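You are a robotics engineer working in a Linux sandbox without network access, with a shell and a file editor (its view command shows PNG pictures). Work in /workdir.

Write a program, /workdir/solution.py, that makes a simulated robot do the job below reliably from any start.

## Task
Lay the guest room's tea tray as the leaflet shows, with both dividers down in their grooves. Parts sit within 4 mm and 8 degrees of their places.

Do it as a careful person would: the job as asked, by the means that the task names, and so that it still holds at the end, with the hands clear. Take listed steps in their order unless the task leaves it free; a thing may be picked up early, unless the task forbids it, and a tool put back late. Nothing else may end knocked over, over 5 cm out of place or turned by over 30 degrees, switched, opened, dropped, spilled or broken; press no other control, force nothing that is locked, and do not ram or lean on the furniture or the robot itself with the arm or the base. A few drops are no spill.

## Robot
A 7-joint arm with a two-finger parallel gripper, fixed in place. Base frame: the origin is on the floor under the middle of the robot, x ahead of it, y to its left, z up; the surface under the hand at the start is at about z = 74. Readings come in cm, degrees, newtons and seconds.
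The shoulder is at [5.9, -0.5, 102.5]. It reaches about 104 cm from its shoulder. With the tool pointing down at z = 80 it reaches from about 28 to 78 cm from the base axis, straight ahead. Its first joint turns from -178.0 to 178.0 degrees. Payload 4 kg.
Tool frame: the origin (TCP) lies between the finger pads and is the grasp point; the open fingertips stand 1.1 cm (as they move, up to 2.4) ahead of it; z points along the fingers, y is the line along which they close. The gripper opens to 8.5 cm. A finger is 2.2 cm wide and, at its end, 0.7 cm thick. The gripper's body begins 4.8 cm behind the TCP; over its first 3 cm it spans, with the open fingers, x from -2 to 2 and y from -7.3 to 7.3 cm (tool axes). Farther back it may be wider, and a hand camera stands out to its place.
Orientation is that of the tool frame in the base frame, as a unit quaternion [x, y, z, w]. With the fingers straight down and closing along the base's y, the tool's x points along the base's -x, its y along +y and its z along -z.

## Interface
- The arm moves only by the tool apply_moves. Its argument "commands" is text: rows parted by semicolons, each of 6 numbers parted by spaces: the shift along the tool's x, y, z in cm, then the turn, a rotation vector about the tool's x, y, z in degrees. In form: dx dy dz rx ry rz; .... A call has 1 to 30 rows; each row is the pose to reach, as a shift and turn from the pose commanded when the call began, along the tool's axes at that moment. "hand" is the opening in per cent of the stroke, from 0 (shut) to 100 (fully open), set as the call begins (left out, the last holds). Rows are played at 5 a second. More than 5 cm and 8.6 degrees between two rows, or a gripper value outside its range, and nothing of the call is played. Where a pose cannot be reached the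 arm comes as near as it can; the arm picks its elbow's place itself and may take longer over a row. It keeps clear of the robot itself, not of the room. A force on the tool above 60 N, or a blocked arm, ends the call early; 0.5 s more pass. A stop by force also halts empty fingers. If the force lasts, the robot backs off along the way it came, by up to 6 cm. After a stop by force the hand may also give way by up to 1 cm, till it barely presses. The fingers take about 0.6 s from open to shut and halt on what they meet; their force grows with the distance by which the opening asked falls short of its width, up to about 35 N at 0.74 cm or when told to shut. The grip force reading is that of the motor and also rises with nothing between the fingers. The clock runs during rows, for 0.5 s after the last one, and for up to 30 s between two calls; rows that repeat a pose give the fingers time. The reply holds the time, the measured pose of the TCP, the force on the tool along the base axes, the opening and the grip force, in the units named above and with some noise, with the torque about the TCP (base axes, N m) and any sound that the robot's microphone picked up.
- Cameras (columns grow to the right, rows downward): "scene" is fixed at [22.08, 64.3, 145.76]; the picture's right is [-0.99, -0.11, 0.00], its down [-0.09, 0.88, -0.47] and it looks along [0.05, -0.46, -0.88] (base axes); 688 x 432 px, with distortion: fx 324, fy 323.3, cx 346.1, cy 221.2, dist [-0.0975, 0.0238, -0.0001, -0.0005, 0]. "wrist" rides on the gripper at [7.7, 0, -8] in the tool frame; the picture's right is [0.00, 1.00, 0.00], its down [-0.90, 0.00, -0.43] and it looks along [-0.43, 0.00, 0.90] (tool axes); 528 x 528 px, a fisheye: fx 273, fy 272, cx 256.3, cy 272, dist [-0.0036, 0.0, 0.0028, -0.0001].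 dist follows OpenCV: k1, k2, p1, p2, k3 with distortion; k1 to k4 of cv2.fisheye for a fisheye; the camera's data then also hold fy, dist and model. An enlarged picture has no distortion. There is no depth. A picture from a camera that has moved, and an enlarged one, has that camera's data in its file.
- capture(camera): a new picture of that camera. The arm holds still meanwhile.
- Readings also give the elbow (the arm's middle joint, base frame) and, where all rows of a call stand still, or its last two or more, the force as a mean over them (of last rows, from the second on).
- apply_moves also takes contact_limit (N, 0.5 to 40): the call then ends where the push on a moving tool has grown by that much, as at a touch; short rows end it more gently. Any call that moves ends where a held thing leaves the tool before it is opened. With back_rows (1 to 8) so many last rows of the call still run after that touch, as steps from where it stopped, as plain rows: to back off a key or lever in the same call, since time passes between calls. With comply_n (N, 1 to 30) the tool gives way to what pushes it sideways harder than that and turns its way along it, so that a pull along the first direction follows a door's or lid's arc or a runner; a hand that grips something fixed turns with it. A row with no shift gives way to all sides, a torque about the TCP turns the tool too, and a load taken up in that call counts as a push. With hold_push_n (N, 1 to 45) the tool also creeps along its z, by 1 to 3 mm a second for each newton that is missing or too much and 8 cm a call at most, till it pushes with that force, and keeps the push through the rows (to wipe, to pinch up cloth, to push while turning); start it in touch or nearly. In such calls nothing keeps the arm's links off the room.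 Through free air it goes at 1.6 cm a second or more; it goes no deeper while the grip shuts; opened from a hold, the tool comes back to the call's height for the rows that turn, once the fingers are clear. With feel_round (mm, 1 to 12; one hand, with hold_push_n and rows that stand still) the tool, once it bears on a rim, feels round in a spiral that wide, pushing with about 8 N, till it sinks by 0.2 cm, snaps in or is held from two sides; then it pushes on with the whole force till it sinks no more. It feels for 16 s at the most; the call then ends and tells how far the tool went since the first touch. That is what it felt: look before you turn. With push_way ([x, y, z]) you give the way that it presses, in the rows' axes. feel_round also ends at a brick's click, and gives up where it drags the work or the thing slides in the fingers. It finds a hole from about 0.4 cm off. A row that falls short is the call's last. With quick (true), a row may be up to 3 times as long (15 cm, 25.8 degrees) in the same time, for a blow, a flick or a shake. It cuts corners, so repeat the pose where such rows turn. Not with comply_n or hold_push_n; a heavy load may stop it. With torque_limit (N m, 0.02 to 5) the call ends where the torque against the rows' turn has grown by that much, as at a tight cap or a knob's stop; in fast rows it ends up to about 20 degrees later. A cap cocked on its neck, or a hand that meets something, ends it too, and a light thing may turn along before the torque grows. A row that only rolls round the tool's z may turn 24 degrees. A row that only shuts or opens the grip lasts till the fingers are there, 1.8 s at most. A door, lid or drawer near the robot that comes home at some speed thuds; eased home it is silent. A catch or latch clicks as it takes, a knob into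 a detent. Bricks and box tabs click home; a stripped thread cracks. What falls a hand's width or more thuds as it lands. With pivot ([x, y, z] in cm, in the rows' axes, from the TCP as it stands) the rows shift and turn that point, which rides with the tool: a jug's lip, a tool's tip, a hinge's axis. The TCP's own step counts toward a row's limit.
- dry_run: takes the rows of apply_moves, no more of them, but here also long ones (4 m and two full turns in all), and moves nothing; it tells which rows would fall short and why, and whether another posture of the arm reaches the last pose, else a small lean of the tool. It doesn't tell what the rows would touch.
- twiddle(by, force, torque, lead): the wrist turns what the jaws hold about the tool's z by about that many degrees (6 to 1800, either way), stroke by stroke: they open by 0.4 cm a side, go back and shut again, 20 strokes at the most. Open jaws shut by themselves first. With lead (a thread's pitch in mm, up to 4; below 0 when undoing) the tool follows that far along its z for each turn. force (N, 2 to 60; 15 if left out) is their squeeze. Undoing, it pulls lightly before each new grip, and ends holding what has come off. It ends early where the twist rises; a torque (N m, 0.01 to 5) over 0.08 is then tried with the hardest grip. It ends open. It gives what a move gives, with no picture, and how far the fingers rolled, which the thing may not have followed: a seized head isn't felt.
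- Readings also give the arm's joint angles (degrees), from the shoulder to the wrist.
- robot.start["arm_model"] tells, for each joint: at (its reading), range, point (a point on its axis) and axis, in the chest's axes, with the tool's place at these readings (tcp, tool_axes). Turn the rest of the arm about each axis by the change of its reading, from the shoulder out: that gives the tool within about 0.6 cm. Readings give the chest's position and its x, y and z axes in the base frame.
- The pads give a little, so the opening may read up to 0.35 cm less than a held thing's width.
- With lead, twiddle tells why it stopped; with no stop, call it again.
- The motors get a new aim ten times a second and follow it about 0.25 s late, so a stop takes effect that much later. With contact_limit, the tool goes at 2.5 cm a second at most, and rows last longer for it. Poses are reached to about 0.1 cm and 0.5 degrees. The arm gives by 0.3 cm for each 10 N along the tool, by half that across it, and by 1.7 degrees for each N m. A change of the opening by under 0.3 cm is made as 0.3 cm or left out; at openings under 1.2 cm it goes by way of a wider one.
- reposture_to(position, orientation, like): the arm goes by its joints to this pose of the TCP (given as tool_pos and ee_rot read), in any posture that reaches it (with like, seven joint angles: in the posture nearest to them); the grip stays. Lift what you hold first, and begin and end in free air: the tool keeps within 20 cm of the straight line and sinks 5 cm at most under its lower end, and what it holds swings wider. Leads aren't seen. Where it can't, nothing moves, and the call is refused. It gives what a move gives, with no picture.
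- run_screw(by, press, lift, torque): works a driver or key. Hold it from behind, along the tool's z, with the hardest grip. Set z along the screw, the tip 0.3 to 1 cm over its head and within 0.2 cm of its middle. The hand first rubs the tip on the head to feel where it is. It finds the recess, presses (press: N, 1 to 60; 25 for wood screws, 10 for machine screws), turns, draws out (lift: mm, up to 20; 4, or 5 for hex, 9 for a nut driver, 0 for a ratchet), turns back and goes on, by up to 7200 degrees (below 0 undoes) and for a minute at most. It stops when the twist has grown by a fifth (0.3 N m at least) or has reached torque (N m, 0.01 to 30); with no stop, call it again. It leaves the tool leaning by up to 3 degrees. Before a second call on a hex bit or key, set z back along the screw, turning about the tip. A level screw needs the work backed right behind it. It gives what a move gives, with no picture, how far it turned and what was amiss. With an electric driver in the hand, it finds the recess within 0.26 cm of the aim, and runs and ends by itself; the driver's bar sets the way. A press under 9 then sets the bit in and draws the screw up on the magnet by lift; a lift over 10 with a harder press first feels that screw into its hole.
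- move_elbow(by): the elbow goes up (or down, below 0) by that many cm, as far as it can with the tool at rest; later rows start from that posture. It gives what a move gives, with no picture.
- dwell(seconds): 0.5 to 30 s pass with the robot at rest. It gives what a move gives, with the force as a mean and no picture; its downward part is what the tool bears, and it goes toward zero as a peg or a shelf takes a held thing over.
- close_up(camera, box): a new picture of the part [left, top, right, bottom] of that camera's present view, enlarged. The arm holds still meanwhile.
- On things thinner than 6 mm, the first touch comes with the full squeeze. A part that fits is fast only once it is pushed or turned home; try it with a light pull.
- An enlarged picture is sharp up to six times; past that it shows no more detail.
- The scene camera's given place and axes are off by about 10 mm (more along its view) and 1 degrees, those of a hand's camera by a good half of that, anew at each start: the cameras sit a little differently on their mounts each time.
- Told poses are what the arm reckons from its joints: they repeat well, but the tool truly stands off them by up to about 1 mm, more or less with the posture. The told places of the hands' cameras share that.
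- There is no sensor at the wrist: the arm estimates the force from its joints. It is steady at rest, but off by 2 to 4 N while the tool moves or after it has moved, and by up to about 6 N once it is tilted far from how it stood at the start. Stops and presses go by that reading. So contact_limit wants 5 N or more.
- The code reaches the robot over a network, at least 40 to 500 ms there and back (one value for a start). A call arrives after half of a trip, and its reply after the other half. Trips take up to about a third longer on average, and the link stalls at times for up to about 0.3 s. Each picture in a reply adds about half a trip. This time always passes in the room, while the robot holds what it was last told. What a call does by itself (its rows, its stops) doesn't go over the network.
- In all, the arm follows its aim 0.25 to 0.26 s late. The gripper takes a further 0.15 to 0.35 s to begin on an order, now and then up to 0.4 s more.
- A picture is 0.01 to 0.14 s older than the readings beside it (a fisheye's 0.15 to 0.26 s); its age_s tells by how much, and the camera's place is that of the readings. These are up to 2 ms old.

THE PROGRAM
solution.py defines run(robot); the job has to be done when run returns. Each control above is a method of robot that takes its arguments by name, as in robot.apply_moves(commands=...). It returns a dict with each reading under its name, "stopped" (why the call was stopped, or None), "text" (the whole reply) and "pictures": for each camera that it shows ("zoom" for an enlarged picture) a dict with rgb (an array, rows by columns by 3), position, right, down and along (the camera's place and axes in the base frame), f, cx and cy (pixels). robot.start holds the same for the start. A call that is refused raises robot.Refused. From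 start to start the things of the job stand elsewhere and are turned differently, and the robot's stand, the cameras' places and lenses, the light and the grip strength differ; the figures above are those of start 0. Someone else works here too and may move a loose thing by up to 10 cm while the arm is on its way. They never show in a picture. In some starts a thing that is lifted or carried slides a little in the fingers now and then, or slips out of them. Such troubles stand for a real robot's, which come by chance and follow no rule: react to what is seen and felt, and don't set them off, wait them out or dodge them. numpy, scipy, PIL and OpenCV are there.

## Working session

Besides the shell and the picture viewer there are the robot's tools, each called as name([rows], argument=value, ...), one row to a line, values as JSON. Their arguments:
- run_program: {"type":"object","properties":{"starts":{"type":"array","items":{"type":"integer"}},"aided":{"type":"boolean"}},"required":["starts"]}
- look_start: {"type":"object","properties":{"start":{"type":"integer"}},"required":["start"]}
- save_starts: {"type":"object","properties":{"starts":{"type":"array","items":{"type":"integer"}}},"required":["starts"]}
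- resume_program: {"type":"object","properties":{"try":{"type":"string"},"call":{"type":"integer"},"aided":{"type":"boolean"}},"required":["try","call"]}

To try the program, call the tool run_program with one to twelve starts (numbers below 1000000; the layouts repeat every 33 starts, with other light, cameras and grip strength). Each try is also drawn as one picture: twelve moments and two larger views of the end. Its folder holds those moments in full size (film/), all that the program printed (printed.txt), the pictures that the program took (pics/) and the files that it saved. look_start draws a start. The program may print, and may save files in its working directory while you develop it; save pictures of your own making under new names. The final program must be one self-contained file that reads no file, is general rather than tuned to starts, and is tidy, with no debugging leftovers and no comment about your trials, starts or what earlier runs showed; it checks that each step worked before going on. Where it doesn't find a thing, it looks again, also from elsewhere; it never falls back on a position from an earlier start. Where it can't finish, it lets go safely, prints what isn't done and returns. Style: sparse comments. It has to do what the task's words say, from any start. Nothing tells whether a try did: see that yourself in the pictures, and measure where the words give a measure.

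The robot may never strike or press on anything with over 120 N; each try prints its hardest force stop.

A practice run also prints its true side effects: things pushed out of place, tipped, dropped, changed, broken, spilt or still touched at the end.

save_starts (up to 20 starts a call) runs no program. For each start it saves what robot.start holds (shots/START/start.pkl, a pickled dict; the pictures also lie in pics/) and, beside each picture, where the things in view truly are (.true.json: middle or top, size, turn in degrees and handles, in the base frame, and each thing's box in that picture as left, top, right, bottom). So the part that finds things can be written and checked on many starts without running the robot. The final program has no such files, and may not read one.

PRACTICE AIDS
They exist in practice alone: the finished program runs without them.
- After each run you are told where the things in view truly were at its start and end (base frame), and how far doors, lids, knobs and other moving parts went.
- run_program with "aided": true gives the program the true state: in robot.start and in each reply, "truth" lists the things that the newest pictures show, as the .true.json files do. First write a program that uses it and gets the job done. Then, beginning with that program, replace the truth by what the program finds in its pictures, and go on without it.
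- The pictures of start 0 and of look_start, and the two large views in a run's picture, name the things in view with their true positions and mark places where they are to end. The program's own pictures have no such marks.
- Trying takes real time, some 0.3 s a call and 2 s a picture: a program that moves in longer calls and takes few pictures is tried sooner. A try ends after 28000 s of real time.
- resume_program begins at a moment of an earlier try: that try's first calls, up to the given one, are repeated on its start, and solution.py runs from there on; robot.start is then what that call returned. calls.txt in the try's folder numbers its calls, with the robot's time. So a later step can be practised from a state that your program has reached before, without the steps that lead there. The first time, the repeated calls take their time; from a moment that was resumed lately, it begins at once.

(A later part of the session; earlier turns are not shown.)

```bash
cd /workdir; cat dev/p3_*.py dev/p4_*.py
```

```text
# ---------------------------------------------------------------- pictures

def camera_pose(picture):
    axes = np.stack([picture['right'], picture['down'], picture['along']], 1)
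    return pose(picture['position'], Rotation.from_matrix(axes).as_matrix())


class View:
    """An enlarged, and so undistorted, picture of the hand's camera."""

    def __init__(self, picture, hand=()):
        self.image = picture['rgb'].astype(np.float32)
        self.told = self.pose = camera_pose(picture)
        self.f, self.centre = picture['f'], np.array([picture['cx'], picture['cy']])
        self.hand = list(hand)
        self.blurs, self.white = {}, None

    @property
    def eye(self):
        return self.pose[:3, 3]

    def project(self, points):
        seen = apply(inv(self.pose), points)
        return seen[..., :2] / np.maximum(seen[..., 2:], .1) * self.f + self.centre

    def scale(self, points):
        """Pixels per cm."""
        return self.f / np.maximum((points - self.eye) @ self.pose[:3, 2], .1)

    def shows(self, points, solids=(), grow=-.08):
        pixels = self.project(points)
        ok = (pixels > 4).all(1) & (pixels < np.array(self.image.shape[1::-1]) - 5).all(1)
        for solid, margin in [(s, .15) for s in self.hand] + [(s, grow) for s in solids]:
            if ok.any():
                ok[ok] = ~solid.hides(points[ok], self.eye, margin)
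        return ok

    def clear_of(self, points, solids):
        """Whether the line of sight through each point misses the solids, also behind the point."""
        return self.shows(self.eye + 2 * (points - self.eye), solids, .3)

    def blurred(self, sigma):
        level = max(0, round(2 * np.log2(sigma / .7)))
        if level not in self.blurs:
            self.blurs[level] = cv2.GaussianBlur(self.image, (0, 0), .7 * 2 ** (level / 2))
        return self.blurs[level]

    def balance(self, board_points=None):
        """Takes the picture's white point from the blue of the board."""
        if board_points is not None and len(board_points) > 20:
            blue = chroma(sample(self.blurred(2), self.project(board_points)[None])[0])
        else:
            rgb = self.blurred(2)[::5, ::5].reshape(-1, 3)
            blue = chroma(rgb[rgb.mean(1) >= min(60, rgb.mean())])
            warmth = blue @ [1, -1]
            blue = blue[warmth < np.percentile(warmth, 1) + .25]
        self.white = np.median(blue, 0) + [.17, -.18]

    def likeness(self, rgb, colour, washed_out=0.):
        """From 0 to 1. Glare shifts light colours or washes them out; then they count as much as given."""
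        hue, tolerance, least, most = COLOURS[colour]
        glare = np.clip((rgb[..., :2].min(-1) - 195) / 35, 0, 1) * (colour in (YELLOW, WOOD))
        tint = chroma(rgb) - self.white
        off = np.abs(wrap(np.degrees(np.arctan2(tint[..., 1], tint[..., 0])) - hue)) - 20 * glare
        depth = norm(tint)
        alike = np.prod(np.clip([(tolerance - off) / 8, (depth - least) / .1, (most - depth) / .1], -.5, .5) + .5, 0)
        return np.maximum(alike, washed_out * glare).astype(np.float32)


def chroma(rgb):
    return np.log((rgb[..., ::2] + 6) / (rgb[..., 1:2] + 6))


def sample(image, pixels):
    pixels = pixels.astype(np.float32)
    return cv2.remap(image, pixels[..., 0], pixels[..., 1], cv2.INTER_LINEAR)


def visible_edges(view, shape, T, solids):
    """The shape's edge points that the view shows, their normals in the picture, and which are polar."""
    edges = shape.outline(apply(inv(T), view.eye))
    edges = edges[view.shows(apply(T, edges[:, 0]), solids)]
    pixels = view.project(apply(T, edges[:, 0]))
    along = view.project(apply(T, edges[:, 0] + .01 * edges[:, 1])) - pixels
    normals = unit(along)[:, ::-1] * [1, -1]
    darker = view.project(apply(T, edges[:, 0] + .01 * edges[:, 4])) - pixels
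    normals[(darker * normals).sum(1) < 0] *= -1
    long_enough = norm(along) > .003 * view.scale(apply(T, edges[:, 0]))
    return edges[long_enough, 0], normals[long_enough], edges[long_enough, 4].any(1)


def visible_skin(view, shape, T, solids):
    facing = (unit(apply(inv(T), view.eye) - shape.skin) * shape.normals).sum(1)
    ok = (facing > .25) & view.shows(apply(T, shape.skin), solids)
    return apply(T, shape.skin[ok]), shape.paint[ok], facing[ok]


def find_edges(view, points, normals, polar, reach):
    """Searches across each edge point for a step in the picture. Gives its pixel and its contrast."""
    pixels = view.project(points)
    step = np.maximum(reach * view.scale(points) / 10, .35)
    ticks, each = np.arange(-12, 13), np.arange(len(points))
    profile = sample(view.blurred(np.median(step)),
                     pixels[:, None] + normals[:, None] * (ticks * step[:, None])[..., None])
    drop = profile[:, :-2] - profile[:, 2:]
    strength = np.where(polar[:, None], drop.sum(2) / 3 ** .5, norm(drop))
    peaks = (strength[:, 1:-1] >= strength[:, :-2]) & (strength[:, 1:-1] > strength[:, 2:])
    best = (peaks * np.sqrt(strength[:, 1:-1].clip(0)) * np.exp(-(ticks[2:-2] / 11) ** 2)).argmax(1)
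    a, b, c = (strength[each, best + k] for k in range(3))
    offset = (ticks[2:-2][best] + np.clip(.5 * (a - c) / np.minimum(a - 2 * b + c, -1e-6), -1, 1)) * step
    contrast = peaks[each, best] * b / np.minimum(step, 1.5) / (profile[each, best + 2].mean(1) + 40)
    return pixels + normals * offset[:, None], contrast


def match_edges(views, shape, T, solids, reach):
    matches = []
    for view in views:
        points, normals, polar = visible_edges(view, shape, T, solids)
        if len(points) > 3:
            found, contrast = find_edges(view, apply(T, points), normals, polar, reach)
            matches.append((view, points, normals, found, np.clip(contrast / .06 - .3, 0, 1)))
    return matches


def misfit(matches, T):
    return np.concatenate([((view.project(apply(T, points)) - found) * normals).sum(1) / view.scale(apply(T, points))
                           for view, points, normals, found, _ in matches])


def robust_step(residual, x, weights, sigma, spreads):
    """One outlier-proof Gauss-Newton step; x is drawn to zero with the given spreads."""
    r = residual(x)
    J = np.stack([(residual(x + 1e-4 * e) - r) / 1e-4 for e in np.eye(len(x))], 1)
    prior, dx = 1 / np.square(spreads), np.zeros(len(x))
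    for widen in (2.5, 1.8, 1.3, 1, 1):
        w = weights / (1 + ((r + J @ dx) / (sigma * widen)) ** 2) ** 2 / (2 * sigma) ** 2
        dx = -np.linalg.solve(J.T @ (w[:, None] * J) + np.diag(prior), J.T @ (w * r) + prior * x)
    return x + dx


def fit_pose(views, shape, start, solids=(), reaches=(.5, .4, .3, .2, .15), spreads=(1, 1, 1, 10, 10, 10),
             joint=None):
    """Draws the shape's edges onto those in the views.

    The spreads tell how far it may shift along and turn about the axes of the joint's frame.
    """
    def moved(x):
        return joint @ nudged(pose(), x) @ inv(joint) @ start

    x, joint = np.zeros(6), pose(start[:3, 3]) if joint is None else joint
    for reach in reaches:
        matches = match_edges(views, shape, moved(x), solids, reach)
        if matches:
            weights = np.concatenate([m[4] for m in matches])
            x = robust_step(lambda y: misfit(matches, moved(y)), x, weights, reach / 4, spreads)
    return moved(x)


def calibrate(views, tray_shape, tray):
    """Finds how the camera really sits on the hand, with the tray as the target. Gives both poses."""
    def place(x):
        mount = nudged(pose(), x[:6])
        for view in views:
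            view.pose = view.told @ mount
        return mount, nudged(tray, x[6:])

    x = np.zeros(12)
    for reach in (1.6, 1.6, 1.2, 1.2, .8, .8, .5, .5, .3, .3, .2, .2):
        matches = match_edges(views, tray_shape, place(x)[1], (), reach)
        weights = np.concatenate([m[4] for m in matches]) / 10
        x = robust_step(lambda y: misfit(matches, place(y)[1]), x, weights, reach / 4,
                        [1, 1, 1, 1, 1, 1, 5, 5, .03, .02, .02, 10])
    return place(x)


def edge_support(views, shape, T, solids=()):
    """The share of the visible edge points that the views confirm, and their number."""
    good = []
    for match in match_edges(views, shape, T, solids, .25):
        tolerance = .08 + 1.2 / match[0].scale(T[:3, 3])
        good.append(match[4] * np.exp(-(misfit([match], T) / tolerance) ** 2))
    count = sum(map(len, good))
    return (np.concatenate(good).sum() / (count + 5) if good else 0.), count


def colour_support(views, shape, T, solids=()):
    """How well the views show the shape's colours where they should be."""
    sums = np.zeros((len(COLOURS), 2))
    for view in views:
        points, paint, facing = visible_skin(view, shape, T, solids)
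        for colour in set(paint):
            rgb = sample(view.blurred(1), view.project(points[paint == colour])[None])[0]
            sums[colour] += view.likeness(rgb, colour, .6) @ facing[paint == colour], facing[paint == colour].sum()
    sums[shape.colour] *= 3
    return sums[:, 0].sum() / (sums[:, 1].sum() + 1)


def true_to_handle(views, shape, T, solids):
    """The pose turned about the thing's own axis to where the views show its handle, if it has one."""
    def evidence(T):
        white = colour_support(views, shape.handle, T, solids + [shape.handle.body.at(T)])
        return .5 * white + (edge_support(views, shape.handle, T, solids)[0] if white > .3 else 0)

    return max((T @ pose(R=rot('z', angle)) for angle in range(0, 360, 3)), key=evidence) if shape.handle else T


# ---------------------------------------------------------------- searching

class Plan:
    """A view laid out on a level plane: cells along the base's x and y about a centre."""

    def __init__(self, view, centre, cells, cell):
        self.view, self.centre, self.cells, self.cell = view, np.array(centre, float), cells, cell
        ticks = np.arange(-cells, cells + 1) * cell
        self.points = grid(ticks, ticks, [0.]).reshape(len(ticks), len(ticks), 3) + centre
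        self.shown = view.shows(self.points.reshape(-1, 3)).reshape(len(ticks), -1)
        self.image = sample(view.blurred(max(.7, .5 * cell * view.scale(self.centre))), view.project(self.points))

    def cells_of(self, points):
        eye = self.view.eye
        on_plane = eye + (points - eye) * ((self.centre[2] - eye[2]) / (points[:, 2:] - eye[2]))
        return (on_plane - self.centre)[:, :2] / self.cell + self.cells

    def colours(self, colour):
        return self.view.likeness(self.image, colour) * self.shown

    def edges(self):
        """Edge strength for eight directions of the edge's normal."""
        gx, gy = (cv2.Sobel(self.image, -1, *order) / (self.image.mean(2, keepdims=True) + 40)
                  for order in ((0, 1), (1, 0)))
        xx, yy, xy = (gx * gx).sum(2), (gy * gy).sum(2), (gx * gy).sum(2)
        power = xx + yy + 1e-6
        power_max = cv2.dilate(power, np.ones((3, 3), np.uint8))
        strength = np.clip(np.sqrt(power) / .6, 0, 1) * np.sqrt(power / power_max) * self.shown
        return np.array([strength * (((xx - yy) * np.cos(a) + 2 * xy * np.sin(a)) / power).clip(0) ** 2
                         for a in np.arange(8) * np.pi / 4], np.float32)


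def smooth(layer, cells):
    return cv2.GaussianBlur(layer.astype(np.float32), (0, 0), cells)


def peaks(score, points, count, apart):
    """The points of the highest scores, no two of them close together."""
    found = []
    while len(found) < count and score.max() > .01:
        found.append(points[np.unravel_index(score.argmax(), score.shape)])
        score = score * (norm(points - found[-1]) > apart)
    return found


def tray_hints(view, centre):
    """Places where the tray's colour shows amid the board's."""
    plan = Plan(view, centre, 75, .8)
    return peaks(smooth(plan.colours(TRAY), 7) * smooth(plan.colours(BLUE), 16), plan.points, 2, 10)


def hints(views, shape, centre, radius, likely, twins):
    """Places about the centre where a patch of the shape's colour shows, or for a cup its rim."""
    cell = .3
    height = 6.4 if shape.colour == WHITE else min(.7 * shape.size[2], 4.5)
    plans = [Plan(view, centre + height * UP, int(radius / cell), cell) for view in views]
    seen = np.maximum(sum(plan.shown for plan in plans), 1)
    disc = cv2.getStructuringElement(cv2.MORPH_ELLIPSE, (31, 31))
    patches = 0
    for plan in plans:
        unexplained = plan.view.clear_of(plan.points.reshape(-1, 3), twins).reshape(seen.shape)
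        colour = smooth(plan.colours(shape.colour) * unexplained, 1.5)
        patches += (colour - cv2.dilate(cv2.morphologyEx(colour, cv2.MORPH_OPEN, disc), disc[::3, ::3])).clip(0)
    score = smooth(patches / seen, 5)
    if shape.colour == WHITE:
        edges, out = sum(plan.edges() for plan in plans) / seen, circle(2.75)
        bins = np.round(np.arctan2(out[:, 1], out[:, 0]) * 8 / np.pi).astype(int) % 8
        score = .25 * score + np.mean([np.roll(edges[b], -np.round(o[:2] * 2.8 / cell).astype(int), (0, 1))
                                       for b, o in zip(bins, out)], 0)
    elif WHITE in shape.paint:
        score *= .5 + smooth(sum(plan.colours(WHITE) for plan in plans) / seen, 5)
    return peaks(score * likely(plans[0].points), plans[0].points, 6, 3.5)


def sweep(views, shape, start, span, solids):
    """Tries all headings and small shifts about the start pose. Gives the two likeliest poses."""
    shifts, top = 14, apply(start, shape.skin)[:, 2].max()
    headings = np.arange(0, span, 5 if shape.cell > .3 else 10)
    poses = [nudged(start, np.array([0, 0, 0, 0, 0, h])) for h in headings]
    sums = np.zeros((2, len(poses), 2 * shifts + 1, 2 * shifts + 1))
    counts = np.full((2, len(poses), 1, 1), 10.)
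    cells = shifts + int((norm(shape.hull).max() + 3) / shape.cell)
    for view in views:
        plan = Plan(view, [*start[:2, 3], top], cells, shape.cell)
        paints = sorted(set(shape.paint))
        layers = plan.edges(), np.array([plan.colours(c) * (.5 + .5 * (c == shape.colour)) for c in paints])
        windows = [np.lib.stride_tricks.sliding_window_view(m, sums.shape[2:], (1, 2)) for m in layers]
        for k, T in enumerate(poses):
            edges = shape.outline(apply(inv(T), view.eye))[::2]
            edges = edges[view.shows(apply(T, edges[:, 0]), solids)]
            at = plan.cells_of(apply(T, edges[:, 0]))
            along = plan.cells_of(apply(T, edges[:, 0] + .01 * edges[:, 1])) - at
            bins = np.round(np.arctan2(along[:, 0], -along[:, 1]) * 8 / np.pi).astype(int) % 8
            skin, paint, _ = (a[::2] for a in visible_skin(view, shape, T, solids))
            for m, (layer, cell) in enumerate([(bins, at), (np.searchsorted(paints, paint), plan.cells_of(skin))]):
                cell = np.round(cell).astype(int) - shifts
                ok = ((cell >= 0) & (cell < windows[m].shape[1])).all(1)
                sums[m, k] += windows[m][layer[ok], cell[ok, 0], cell[ok, 1]].sum(0)
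                counts[m, k] += ok.sum()
    score = sums[0] / counts[0] + .35 * sums[1] / counts[1]
    found = []
    for _ in range(min(2, len(poses))):
        k, i, j = np.unravel_index(score.argmax(), score.shape)
        found.append((score[k, i, j], pose([(i - shifts) * shape.cell, (j - shifts) * shape.cell, 0]) @ poses[k]))
        score[np.abs(wrap((headings - headings[k]) * 360 / span)) < 50] = 0
    return found


def tumble(views, shape, centre, solids, twins):
    """Poses of any tilt near the centre that cover most of the shape's colours, save those of its twins."""
    cell, reach = .4, np.array([22, 22, 20])
    points = centre + cell * grid(*[np.arange(-n, n + 1) for n in reach])
    paints = sorted(set(shape.paint))
    pick = np.linspace(0, len(shape.skin) - 1, min(len(shape.skin), 170)).astype(int)
    skin, normals, paint = shape.skin[pick], shape.normals[pick], np.searchsorted(paints, shape.paint[pick])
    votes = []
    for view in views:
        rgb = sample(view.blurred(1.5), view.project(points).reshape(2 * reach[0] + 1, -1, 2)).reshape(-1, 3)
        counted = view.shows(points, solids) & view.clear_of(points, twins)
        votes.append([(view.likeness(rgb, colour, .6) - .4) * counted for colour in paints])
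    votes = np.where(np.min([solid.distance(points) for solid in solids], 0) < -.8, -.3, votes)

    def scores(turns, places):
        R = turns.as_matrix()
        cells = np.round((skin @ R.transpose(0, 2, 1) + (places - centre)[:, None]) / cell).astype(int) + reach
        index = np.ravel_multi_index(cells.transpose(2, 0, 1), 2 * reach + 1, mode='clip')
        return sum((vote[paint, index] * ((unit(view.eye - places)[:, None] @ R)[:, 0] @ normals.T).clip(0)).sum(1)
                   for view, vote in zip(views, votes))

    rng, kept, brood = np.random.default_rng(0), 80, 24
    turns, places = Rotation.from_quat(rng.normal(size=(5000, 4))), centre + rng.uniform(-1, 1, (5000, 3)) * [3, 3, 5]
    best = scores(turns, places).argsort()[-kept:]
    for step in np.geomspace(1, .12, 18):
        parents = np.repeat(best, brood)
        change = step * rng.normal(size=(len(parents), 6)) * (np.arange(len(parents)) % brood > 0)[:, None]
        turns, places = Rotation.from_rotvec(.3 * change[:, 3:]) * turns[parents], places[parents] + .8 * change[:, :3]
        score = scores(turns, places)
        best = score.reshape(kept, brood).argmax(1) + brood * np.arange(kept)
    found = []
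    for k in best[np.argsort(-score[best])]:
        T = pose(places[k], turns[k].as_matrix())
        if all(np.dot(offset(shape, T, other), (12, 1)) > 15 for other in found):
            found.append(T)
    return found[:10]


# ---------------------------------------------------------------- the arm

OPEN = 8.5
UPPER_ARM, FOREARM, WRIST_TO_TCP = 42.1, 31.4, 31.
REACH = 72.3
HOUSINGS = [Solid((0, 0, -23), (8, 8, 26.4), 4), Solid((8.1, 0, -9.5), (3.4, 2.8, 3.2)),
            Solid((-4, 0, -10), (2.4, 4, 3.7)), Solid((5.7, 0, -14.8), (4.6, 9.2, 2.8))]


class Trouble(Exception):
    """A step did not work; the part has to be looked for and tried again."""


def tip_ahead(opening):
    return np.sqrt(5.715 ** 2 - (opening / 2 - .49) ** 2) - 3.25


def finger_solids(opening):
    def link(a, b, width):
        way = np.subtract(b, a)
        return Solid((0, *np.add(a, b) / 2), (width, 1.3, norm(way) + 1), R=rot('x', -np.degrees(np.arctan2(*way))))

    half, tip = opening / 2, tip_ahead(opening)
    finger = [Solid((0, half + .375, tip - 1.9), (2.2, .75, 3.8)), Solid((0, half + .65, tip - 2.3), (1.5, 1.3, 3.4)),
              Solid((0, half + 1.55, tip - 5), (2.8, 3.1, 2)),
              link((5.5 + .17 * half, -7 - .4 * half), (half + 2.5, tip - 5.1), 2.8),
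              link((1.3, -7.7), (half + .8, tip - 4.7), 3.9)]
    return finger + [s.at(pose(R=rot('z', 180))) for s in finger] + [Solid((0, 0, -7.4), (4, 7, 5.2))]


@functools.lru_cache(None)
def hand_points(opening):
    return np.vstack([s.surface(1.1) for s in finger_solids(opening)[:2] + finger_solids(opening)[5:7]]
                     + [s.surface(2) for s in finger_solids(opening) + HOUSINGS[1:]] + [HOUSINGS[0].surface(3.5)])


def heading_and_lean(T):
    """Splits a tool's orientation into a heading about the upright and a lean that follows it."""
    z, w = Rotation.from_matrix(T[:3, :3] @ DOWN).as_quat()[2:]
    heading = 2 * np.degrees(np.arctan2(z, w))
    return heading, turn_of(T[:3, :3] @ DOWN @ rot('z', -heading))


def backed(T, distance):
    return T @ pose(-distance * UP)


class Arm:
    def __init__(self, robot):
        self.robot, self.reading = robot, robot.start
        joints = robot.start['arm_model']['point']
        self.shoulder = np.array([*joints[0][:2], joints[1][2]]) + robot.start['chest position']
        self.lens = robot.start['pictures']['wrist']
        self.camera = inv(self.pose) @ camera_pose(self.lens)
        self.mount = pose()

    @property
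    def pose(self):
        return pose(self.reading['tool_pos'], Rotation.from_quat(self.reading['ee_rot']).as_matrix())

    @property
    def opening(self):
        return self.reading['opening']

    @property
    def squeezes(self):
        return self.reading['gripper_force'] > 1.5 and self.opening > .05

    def bearing(self, point):
        return np.degrees(np.arctan2(*(point - self.shoulder)[1::-1]))

    def wrist(self, T):
        return T[:3, 3] - WRIST_TO_TCP * T[:3, 2]

    def twist(self, T):
        """About what the last joint reads at this pose."""
        return wrap(heading_and_lean(T)[0] - self.bearing(self.wrist(T)))

    def reaches(self, T, limit=REACH):
        way = self.wrist(T) - self.shoulder
        span = norm(way)
        if not 28 < span < limit or norm(way[:2]) < 18:
            return False
        slope = np.arcsin(way[2] / span) - np.arccos((span ** 2 + FOREARM ** 2 - UPPER_ARM ** 2) / (2 * span * FOREARM))
        return angle_between(np.r_[unit(way[:2]) * np.cos(slope), np.sin(slope)], T[:3, 2]) < 112

    def eased(self, T, limit=REACH):
        """The pose, leaned about the TCP as far as it takes to reach it."""
        way = (T[:3, 3] - self.shoulder) * [1, 1, 0]
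        axis = np.cross(unit(way), UP) * np.sign(norm(way) - 45)
        leaned = (nudged(T, np.r_[NONE, angle * axis]) for angle in range(60))
        return next((G for G in leaned if self.reaches(G, limit)), T)

    def way_to(self, goal, pace=4.4):
        """Poses on the straight line to the goal, turning the way that the last joint allows."""
        here = self.pose
        (first, lean), (_, last_lean) = heading_and_lean(here), heading_and_lean(goal)
        wound = self.bearing(self.wrist(here)) + self.reading['joint angles'][6]
        first, last = wound + wrap(first - wound), self.bearing(self.wrist(goal)) + self.twist(goal)
        turning = np.hypot(last - first, norm(last_lean - lean)) + min(abs(last - first), norm(last_lean - lean)) / 2
        count = int(max(norm(goal[:3, 3] - here[:3, 3]) / pace, turning / min(8, 3 * pace))) + 1
        return [pose(here[:3, 3] + t * (goal[:3, 3] - here[:3, 3]),
                     turn(lean + t * (last_lean - lean)) @ rot('z', first + t * (last - first)) @ DOWN)
                for t in np.arange(1, count + 1) / count]

    def follow(self, poses, pace=4.5, **options):
        """Moves through the poses by at most pace a row. Gives why the arm stopped early, if it did."""
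        dense = [self.pose]
        for goal in poses:
            last = dense[-1]
            step = np.r_[goal[:3, 3] - last[:3, 3], turn_of(goal[:3, :3] @ last[:3, :3].T)]
            count = int(max(norm(step[:3]) / pace, norm(step[3:]) / 8.1)) + 1
            dense += [nudged(last, step * k / count) for k in range(1, count + 1)]
        dense = dense[1:]
        while dense:
            rows = [inv(self.pose) @ T for T in dense[:29]]
            text = '; '.join(' '.join(f'{v:.3f}' for v in (*T[:3, 3], *turn_of(T[:3, :3]))) for T in rows + rows[-1:])
            try:
                self.reading = self.robot.apply_moves(commands=text, **options)
            except self.robot.Refused as refusal:
                raise Trouble(f'a move was refused: {refusal}')
            if self.reading['stopped']:
                return self.reading['stopped']
            dense = dense[29:]
        return None

    def move(self, poses, pace=4.5, **options):
        stopped = self.follow(poses, pace, **options)
        if stopped or norm(self.pose[:3, 3] - poses[-1][:3, 3]) > .6:
            raise Trouble(f'the arm stopped short: {stopped or "out of reach"}')

    def grip(self, opening):
        hand = float(np.clip(100 * opening / OPEN, 0, 100))
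        for _ in range(2):
            self.reading = self.robot.apply_moves(commands='0 0 0 0 0 0', hand=round(hand, 1))
            if not self.reading['stopped']:
                break

    def look(self, centre, radius):
        """An enlarged picture of what lies within the radius of a point."""
        seen = apply(inv(self.pose @ self.camera @ self.mount), centre)
        pixel = self.lens['f'] * np.arctan2(norm(seen[:2]), seen[2]) * unit(seen[:2]) + [self.lens['cx'], self.lens['cy']]
        half = max(self.lens['f'] * np.arctan(radius / norm(seen)), 44)
        size = np.array(self.lens['rgb'].shape[1::-1])
        pixel = np.clip(pixel, half, size - half)
        reply = self.robot.close_up(camera='wrist', box=[int(v) for v in (*(pixel - half), *(pixel + half))])
        view = View(reply['pictures']['zoom'], [s.at(self.pose) for s in finger_solids(self.opening)])
        view.pose = view.told @ self.mount
        return view
```

```bash
cd /workdir; cat dev/p5_*.py
```

```text
# ---------------------------------------------------------------- what is known of the room

TABLE = 74.
TOP = TABLE + Board.size[2]
TRAY_SHAPE, BOARD, RACK, DIVIDER, POT, BISCUIT, CUP = Tray(), Board(), Rack(), Divider(), Pot(), Biscuit(), Cup()
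TEA, COFFEE, SUGAR = Carton('tea carton', GREEN), Carton('coffee carton', BROWN), Carton('sugar carton', YELLOW)


def resting(shape, R, point, floor):
    return pose([*point[:2], floor - (shape.hull @ R[2]).min()], R)


class Slot:
    """A part's place in the tray's frame. Depth is how far it sinks below the rim around it."""

    def __init__(self, name, shape, x, y, floor, rim, heading=0):
        self.name, self.shape, self.depth = name, shape, rim - floor
        self.pose = resting(shape, rot('z', heading), (x, y), floor)

    def holds(self, T):
        off = T[:3, 3] - self.pose[:3, 3]
        play = .4 if self.shape is DIVIDER else .26
        return norm(off[:2]) < play and abs(off[2]) < .33 and offset(self.shape, T, self.pose)[1] < 4.5


# In the leaflet's order.
SLOTS = [Slot('left divider', DIVIDER, -2.6, 5.8, 2, 5), Slot('right divider', DIVIDER, 2.6, 5.8, 2, 5),
         Slot('tea carton', TEA, -5.2, 5.8, 2, 7), Slot('coffee carton', COFFEE, 0, 5.8, 2, 7),
         Slot('sugar carton', SUGAR, 5.2, 5.8, 2, 7),
         Slot('left milk pot', POT, -12.4, 5.8, .8, 1.5), Slot('right milk pot', POT, 12.4, 5.8, .8, 1.5),
         Slot('left biscuit carton', BISCUIT, -2.4, -5, 1, 1.5, 90),
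         Slot('right biscuit carton', BISCUIT, 2.4, -5, 1, 1.5, 90),
         Slot('left cup', CUP, -9.8, -4.8, 1.1, 1.5, 180), Slot('right cup', CUP, 9.8, -4.8, 1.1, 1.5)]


class Part:
    """Its pose is None while it is held or lost; it was last seen at last_seen.

    Views are the close pictures of it as it lies, missed the directions from which a grasp has failed.
    """

    def __init__(self, shape):
        self.shape, self.pose, self.last_seen, self.slot = shape, None, None, None
        self.views, self.missed = [], []

    def lose(self, point=None):
        self.last_seen = self.pose[:3, 3] if point is None else point
        self.pose, self.slot, self.views = None, None, []


class Room:
    def __init__(self):
        self.tray = self.board = self.rack = None
        self.parts = [Part(slot.shape) for slot in SLOTS]

    def floors(self):
        floors = [Solid((0, 0, TABLE - 5), (400, 400, 10))]
        for shape, T in ((BOARD, self.board), (TRAY_SHAPE, self.tray), (RACK, self.rack)):
            floors += placed(shape.solids[:2], T) if T is not None else []
        return floors

    def part_solids(self, but=None):
        return [s for p in self.parts if p is not but and p.pose is not None for s in placed(p.shape.solids, p.pose)]

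    def things(self, but=None):
        """What stands up from the floors. The space behind the board is left to the leaflet."""
        if self.board is None:
            return []
        leaflet = Solid((-4, 0, 0), (50, 10, 32)).at(pose((0, 31, 10.5), rot('x', -30)))
        return placed(TRAY_SHAPE.solids[2:], self.tray) + [leaflet.at(self.board)] + self.part_solids(but)

    def hiding(self, point, but=None):
        return near(self.floors()[2:] + placed(TRAY_SHAPE.solids[2:], self.tray) + self.part_solids(but), point, 13)

    def floors_at(self, point, doubt=1.2):
        """The heights on which a thing at about this point may lie."""
        around = np.vstack([NONE, doubt * circle(1, 1)]) + point * [1, 1, 0]
        tops = [(s.pose[2, 3] + s.half[2], s) for s in self.floors()]
        return set(np.max([np.where(s.distance(around + top * UP) < .01, top, 0) for top, s in tops], 0))

    def goal(self, slot):
        return self.tray @ slot.pose

    def seats(self):
        """Where a divider can stand."""
        rack = [self.rack @ pose((x, 0, 3.1)) for x in (-1.8, 1.8)] if self.rack is not None else []
        return rack + [self.goal(slot) for slot in SLOTS if slot.shape is DIVIDER]

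    def twins(self, shape):
        """The solids of the known things that have this shape's colour."""
        known = [(RACK, self.rack)] + [(part.shape, part.pose) for part in self.parts]
        return [s for other, T in known if T is not None and other.colour == shape.colour for s in placed(other.solids, T)]

    def on_tray(self, part):
        return (np.abs(apply(inv(self.tray), part.pose[:3, 3])) < np.array(TRAY_SHAPE.size) / 2)[:2].all()

    def loose(self, shape):
        return [p for p in self.parts if p.shape is shape and p.slot is None and p.pose is not None]

    def missing(self):
        return [slot for slot in SLOTS if all(part.slot is not slot for part in self.parts)]

    def free_spots(self, shoulder, but):
        """The emptiest places on the board that are easy to reach."""
        spots = apply(self.board, grid(spread(-33, 33, 2), spread(-11, 11, 2), [1.]))
        room = np.min([solid.distance(spots) for solid in self.floors()[2:] + self.things(but)], 0)
        score = np.minimum(room, 11) - .12 * np.abs(norm((spots - shoulder)[:, :2]) - 52)
        return peaks(np.where(room > 5, score + 10, 0), spots, 2, 20)


class Eyes:
    """Finds the tray and the parts with the hand's camera, and keeps the room up to date."""

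    def __init__(self, arm, room, planner):
        self.arm, self.room, self.planner = arm, room, planner
        self.refuted = []

    def view(self, centre, side, height, radius, ahead=1., lean=0):
        """Looks at a point from above, with the camera turned by side from straight outward."""
        for lean in range(lean, 50, 4):
            R = rot('z', self.arm.bearing(centre)) @ rot('y', -lean) @ rot('z', side) @ DOWN
            goal = pose(centre - R @ [ahead, 0, height], R)
            if self.arm.reaches(goal, REACH - 2):
                break
        self.arm.follow(self.planner.route(goal))
        return self.look(centre, radius)

    def look(self, centre, radius):
        view = self.arm.look(centre, radius)
        if self.room.board is None:
            view.balance()
        else:
            points = apply(self.room.board, grid(spread(-38, 38, 1.5), spread(-16, 16, 1.5), [0.]))
            view.balance(points[view.shows(points, self.room.floors()[2:] + self.room.things())])
        return view

    def sides(self):
        """Two sides to look from, the nearer first."""
        first = 90 if self.arm.reading['joint angles'][6] > 0 else -90
        return first, -first

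    def spot_tray(self, view, centre):
        for hint in tray_hints(view, centre):
            start = sweep([view], TRAY_SHAPE, pose(hint), 360, [])[0][1]
            T = fit_pose([view], TRAY_SHAPE, start, (), (1.5, 1.2, 1, .7, .5, .4), (2, 2, 2, .1, .1, 5))
            if edge_support([view], TRAY_SHAPE, T)[0] > .45:
                return pose([*T[:2, 3], TOP], rot('z', turn_of(T[:3, :3])[2]))
        return None

    def tray_guesses(self):
        here = self.arm.pose[:3, 3] * [1, 1, 0] + TOP * UP
        yield self.spot_tray(self.look(apply(self.arm.pose, (4, 0, 30)), 45), here)
        for swing in (0, 30, -30, 60, -60, 90, -90):
            centre = self.arm.shoulder * [1, 1, 0] + rot('z', self.arm.bearing(here) + swing) @ [52, 0, TOP]
            yield self.spot_tray(self.view(centre, 90, 36, 36, 6), centre)

    def set_up(self):
        """Finds the tray, calibrates the camera on it, and finds the board, the rack and the parts."""
        room = self.room
        for guess in self.tray_guesses():
            if guess is None:
                continue
            views = [self.view(apply(guess, UP), side, height, 15, ahead, lean) for side, height, ahead, lean
                     in ((135, 24, 5, 0), (45, 15, 3, 0), (0, 24, 5, 20), (-45, 20, 7, 0), (-135, 16, 4, 0))]
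            mount, tray = calibrate(views, TRAY_SHAPE, guess)
            if edge_support(views, TRAY_SHAPE, tray)[0] > .5:
                break
        else:
            raise Trouble('the tray was not found')
        self.arm.mount, room.tray, room.board = mount, tray, tray @ pose((0, -2.5, 0))
        wide = self.overview(-90)
        self.arm.mount, room.tray = calibrate(views + wide, TRAY_SHAPE, tray)
        room.board = fit_pose(wide, BOARD, room.board, room.floors()[2:], (3, 2, 1.2, .7, .4), (3, 3, .01, .01, .01, 3))
        self.search_all(wide)

    def overview(self, side):
        centres = list(apply(self.room.board, [(x, 0, 2) for x in (-31, 0, 31)]))
        if norm(centres[0] - self.arm.pose[:3, 3]) > norm(centres[2] - self.arm.pose[:3, 3]):
            centres.reverse()
        return [self.view(centre, side, 27, 22, 2) for centre in centres]

    def lost(self):
        return [part for part in self.room.parts if part.pose is None]

    def search_all(self, views):
        """Searches the whole board, from more sides while something is missing."""
        centre = self.room.board[:3, 3]
        for side in (None, 90, 0):
            if side is not None:
                views = views + self.overview(side)
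            if self.room.rack is None:
                self.room.rack = self.search(RACK, views, centre, 45)
            for part in self.lost():
                part.pose = self.search(part.shape, views, centre, 54)
            if not self.lost():
                break

    def find_lost(self, needed):
        """Looks for newly lost parts where they were last seen, then everywhere; so too for a needed shape."""
        fresh = [part for part in self.lost() if part.last_seen is not None]
        for part in fresh:
            centre, part.last_seen, first = np.array([*part.last_seen[:2], TOP]), None, self.sides()[0]
            views = [self.view(centre + 2 * UP, side, 21, 17, -1) for side in (1.3 * first, 0, -1.3 * first)]
            self.follow_tray(views)
            if part.shape is DIVIDER:
                self.follow_rack(views, centre)
            part.pose = self.search(part.shape, views, centre, 17)
            part.views = views if part.pose is not None else []
        if any(part.pose is None for part in fresh) or not self.room.loose(needed):
            views = self.overview(-90)
            self.follow_tray(views)
            self.search_all(views)

    def likely(self, points):
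        """How likely a part that is looked for lies at each point."""
        points = points * [1, 1, 0] + (TOP + .5) * UP
        floors = self.room.floors()
        weight = np.clip(1 - floors[1].distance(points) / 20, 0, 1)
        for solid in floors[2:]:
            weight *= np.where(solid.distance(points) < 1.5, .5, 1)
        for solid in self.room.part_solids():
            weight *= solid.distance(points * [1, 1, 0] + solid.pose[2, 3] * UP) > .5
        return weight

    def search(self, shape, views, centre, radius):
        """The pose of a thing of this shape that is not yet accounted for, or None."""
        best, found = .8, None
        for showing, T in self.guesses(shape, views, centre, radius):
            hiding = self.room.hiding(T[:3, 3])
            T = self.settle(shape, showing, T, hiding)
            score = self.credit(shape, showing, T, hiding)
            if score > best:
                best, found = score, true_to_handle(showing, shape, T, hiding)
            elif best > 1.14:
                break
        return found

    def credit(self, shape, views, T, hiding):
        """How well the views bear out a pose; nothing where a thing could not lie so."""
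        room = self.room
        edges, colours = edge_support(views, shape, T, hiding)[0], colour_support(views, shape, T, hiding)
        if edges < .5 or colours < .25 or clearance(T[None, :3, 3], room.part_solids()) < .3:
            return 0
        hull = apply(T, shape.hull)
        if clearance(hull, room.floors() + room.things()) > .9 or clearance(hull, room.floors()[:4]) < -.9:
            return 0
        mimics_rack = shape is DIVIDER and abs(T[2, 0]) > .9 and clearance(T[None, :3, 3], room.twins(shape)) < .8
        refuted = any(other is shape and np.dot(offset(shape, T, wrong), (12, 1)) < 15 for other, wrong in self.refuted)
        return edges + .5 * min(colours, .7) - .3 * (mimics_rack or refuted)

    def guesses(self, shape, views, centre, radius):
        """Poses that are worth a closer look, the likeliest first, each with the views that show it."""
        room = self.room
        for lift, seat in itertools.product((0, .7, 1.4, 2.1, 2.8), room.seats() if shape is DIVIDER else ()):
            yield views, raised(seat, lift)
        places = hints(views, shape, centre, radius, self.likely, room.twins(shape))
        places = [(hint, [view for view in views if view.shows(hint[None])[0]]) for hint in places]
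        for (R, span), (hint, showing) in itertools.product(shape.rests, places):
            for floor in room.floors_at(hint, 2) if showing else ():
                for _, T in sweep(showing, shape, resting(shape, R, hint, floor), span, room.hiding(hint)):
                    yield showing, T
        for hint, showing in places[:3] if shape is not RACK else ():
            if len(showing) > 1:
                middle = np.array([*hint[:2], TOP + 5])
                for T in tumble(showing, shape, middle, room.floors()[:2] + room.hiding(middle), room.twins(shape)):
                    yield showing, T

    def settle(self, shape, views, start, hiding):
        """Fits a thing that lies about. Where it sits in a seat or lies level, it is set exactly so."""
        T = fit_pose(views, shape, start, hiding, (.6, .5, .4, .3, .2, .15), (1, 1, .4, 7, 7, 10))
        starts = [(resting(shape, nudged(T, np.r_[NONE, np.degrees(np.cross(T[:3, :3] @ R[2], UP))])[:3, :3], T[:3, 3], floor),
                   (1, 1, .01, .01, .01, 10))
                  for R in shape.levels for floor in self.room.floors_at(T[:3, 3], .8) if T[2, :3] @ R[2] > .99]
        if shape is DIVIDER:
            starts += [(seat @ pose(R=R), (.05, .05, .02, .2, .2, .3)) for seat in self.room.seats() for R in shape.alike]
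        best = edge_support(views, shape, T, hiding)[0] - .05, T
        for level, spreads in starts:
            if norm(level[:3, 3] - T[:3, 3]) < 1.1 and norm(turn_of(level[:3, :3] @ T[:3, :3].T)) < 9:
                level = fit_pose(views, shape, level, hiding, (.4, .3, .2, .15), spreads)
                best = max(best, (edge_support(views, shape, level, hiding)[0], level), key=lambda fit: fit[0])
        return best[1]

    def refit(self, part, view, keep=True):
        """Renews a part's pose with one more view. The part is lost where that view does not confirm it."""
        hiding = self.room.hiding(part.pose[:3, 3], part)
        views = part.views + [view]
        T = true_to_handle(views, part.shape, self.settle(part.shape, views, part.pose, hiding), hiding)
        support, count = edge_support([view], part.shape, T, hiding)
        if support < .5 * count / (count + 5):
            self.refuted.append((part.shape, part.pose))
            part.lose()
        else:
            part.pose, part.views = T, (part.views + [view] * keep)[-4:]
        return part.pose is not None

    def check_around(self, wanted):
        """Makes sure that the wanted part, the loose parts near it and the tray still lie where they were."""
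        view = self.view(wanted.pose[:3, 3], self.sides()[0], 21, 17)
        self.follow_tray([view])
        lost = self.lost()
        for part in self.room.parts:
            if part.pose is not None and part.slot is None:
                points = apply(part.pose, part.shape.hull)
                if view.shows(points, self.room.hiding(part.pose[:3, 3], part)).mean() > .75:
                    self.refit(part, view, part is wanted)
        if self.lost() != lost:
            raise Trouble('something has been moved')

    def follow_rack(self, views, centre):
        """Finds the rack again if the views show that it is no longer where it was."""
        room, before = self.room, self.room.rack
        if before is not None and any(view.shows(before[None, :3, 3])[0] for view in views):
            if colour_support(views, RACK, before, room.part_solids()) < .55:
                room.rack = None
                found = self.search(RACK, views, centre, 17)
                room.rack = before if found is None else found

    def tray_in(self, views, hiding=(), reaches=(.4, .3, .2, .15)):
        """The tray's pose as these views show it, or None where they show that it is not there."""
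        hiding = self.room.part_solids() + list(hiding)
        T = fit_pose(views, TRAY_SHAPE, self.room.tray, hiding, reaches, (.3, .3, .01, .01, .01, .4))
        support, count = edge_support(views, TRAY_SHAPE, T, hiding)
        return self.room.tray if count < 25 else T if support > .35 else None

    def follow_tray(self, views):
        """Finds the tray again if the views show that it was moved; the parts on it went along."""
        room = self.room
        tray = self.tray_in(views, reaches=(.8, .5, .3, .2))
        if tray is not None and norm(tray[:3, 3] - room.tray[:3, 3]) < .45:
            return
        views = [self.view(apply(room.tray, UP), side, 28, 26, 3) for side in self.sides()]
        guesses = (self.spot_tray(view, room.tray[:3, 3]) for view in views)
        guess = next((guess for guess in guesses if guess is not None), room.tray)
        tray = fit_pose(views, TRAY_SHAPE, guess, (), (.8, .5, .3, .2), (1, 1, .01, .01, .01, 3))
        if edge_support(views, TRAY_SHAPE, tray)[0] < .35:
            raise Trouble('the tray was not found again')
        for part in room.parts:
            if part.slot is not None:
                part.pose = tray @ inv(room.tray) @ part.pose
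        room.tray = tray

    def inspect(self, part, slot):
        """Measures a part against its slot from two sides, and counts it as laid where it sits well."""
        room, shape, goal = self.room, part.shape, self.room.goal(slot)
        side = np.clip(self.arm.twist(self.arm.pose), -100, 100)
        views = [self.view(goal[:3, 3], s, 14, 8, -2.5) for s in (side, side - np.copysign(110, side))]
        hiding = room.hiding(goal[:3, 3], part)
        goal = min((goal @ pose(R=R) for R in shape.alike), key=lambda T: norm((T - part.pose).ravel()))
        fits, free, level = [], (.3, .3, .3, 5, 5, 5), (.3, .3, .002, .02, .02, 5)
        for start, spreads in ((part.pose, free), (goal, free), (goal, level)):
            T = fit_pose(views, shape, start, hiding, (.5, .4, .3, .2, .15, .1), spreads)
            support, count = edge_support(views, shape, T, hiding)
            fits.append((support + 6 * (spreads is level) / (count + 5), support, T))
        _, support, T = max(fits, key=lambda fit: fit[0])
        part.pose = true_to_handle(views, shape, T, hiding)
        tray = self.tray_in(views)
        if support > .55 and tray is not None and slot.holds(inv(tray) @ part.pose):
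            part.slot = slot
        elif support > .7:
            part.slot, part.views = None, views
        else:
            part.lose()

    def review(self):
        """Looks over the laid tray, and inspects again whatever does not seem to sit as it did."""
        room = self.room
        views = [self.view(apply(room.tray, (x, 0, 4)), side, 19, 13) for x, side in ((-7, 70), (0, 0), (7, -70))]
        self.follow_tray(views)
        tray = self.tray_in(views)
        for part in room.parts:
            if part.slot is not None:
                hiding = room.hiding(part.pose[:3, 3], part)
                T = fit_pose(views, part.shape, part.pose, hiding, (.4, .3, .2, .15), (.3, .3, .05, 1, 1, 5))
                if tray is None or edge_support(views, part.shape, T, hiding)[0] < .45 or not part.slot.holds(inv(tray) @ T):
                    self.inspect(part, part.slot)
```

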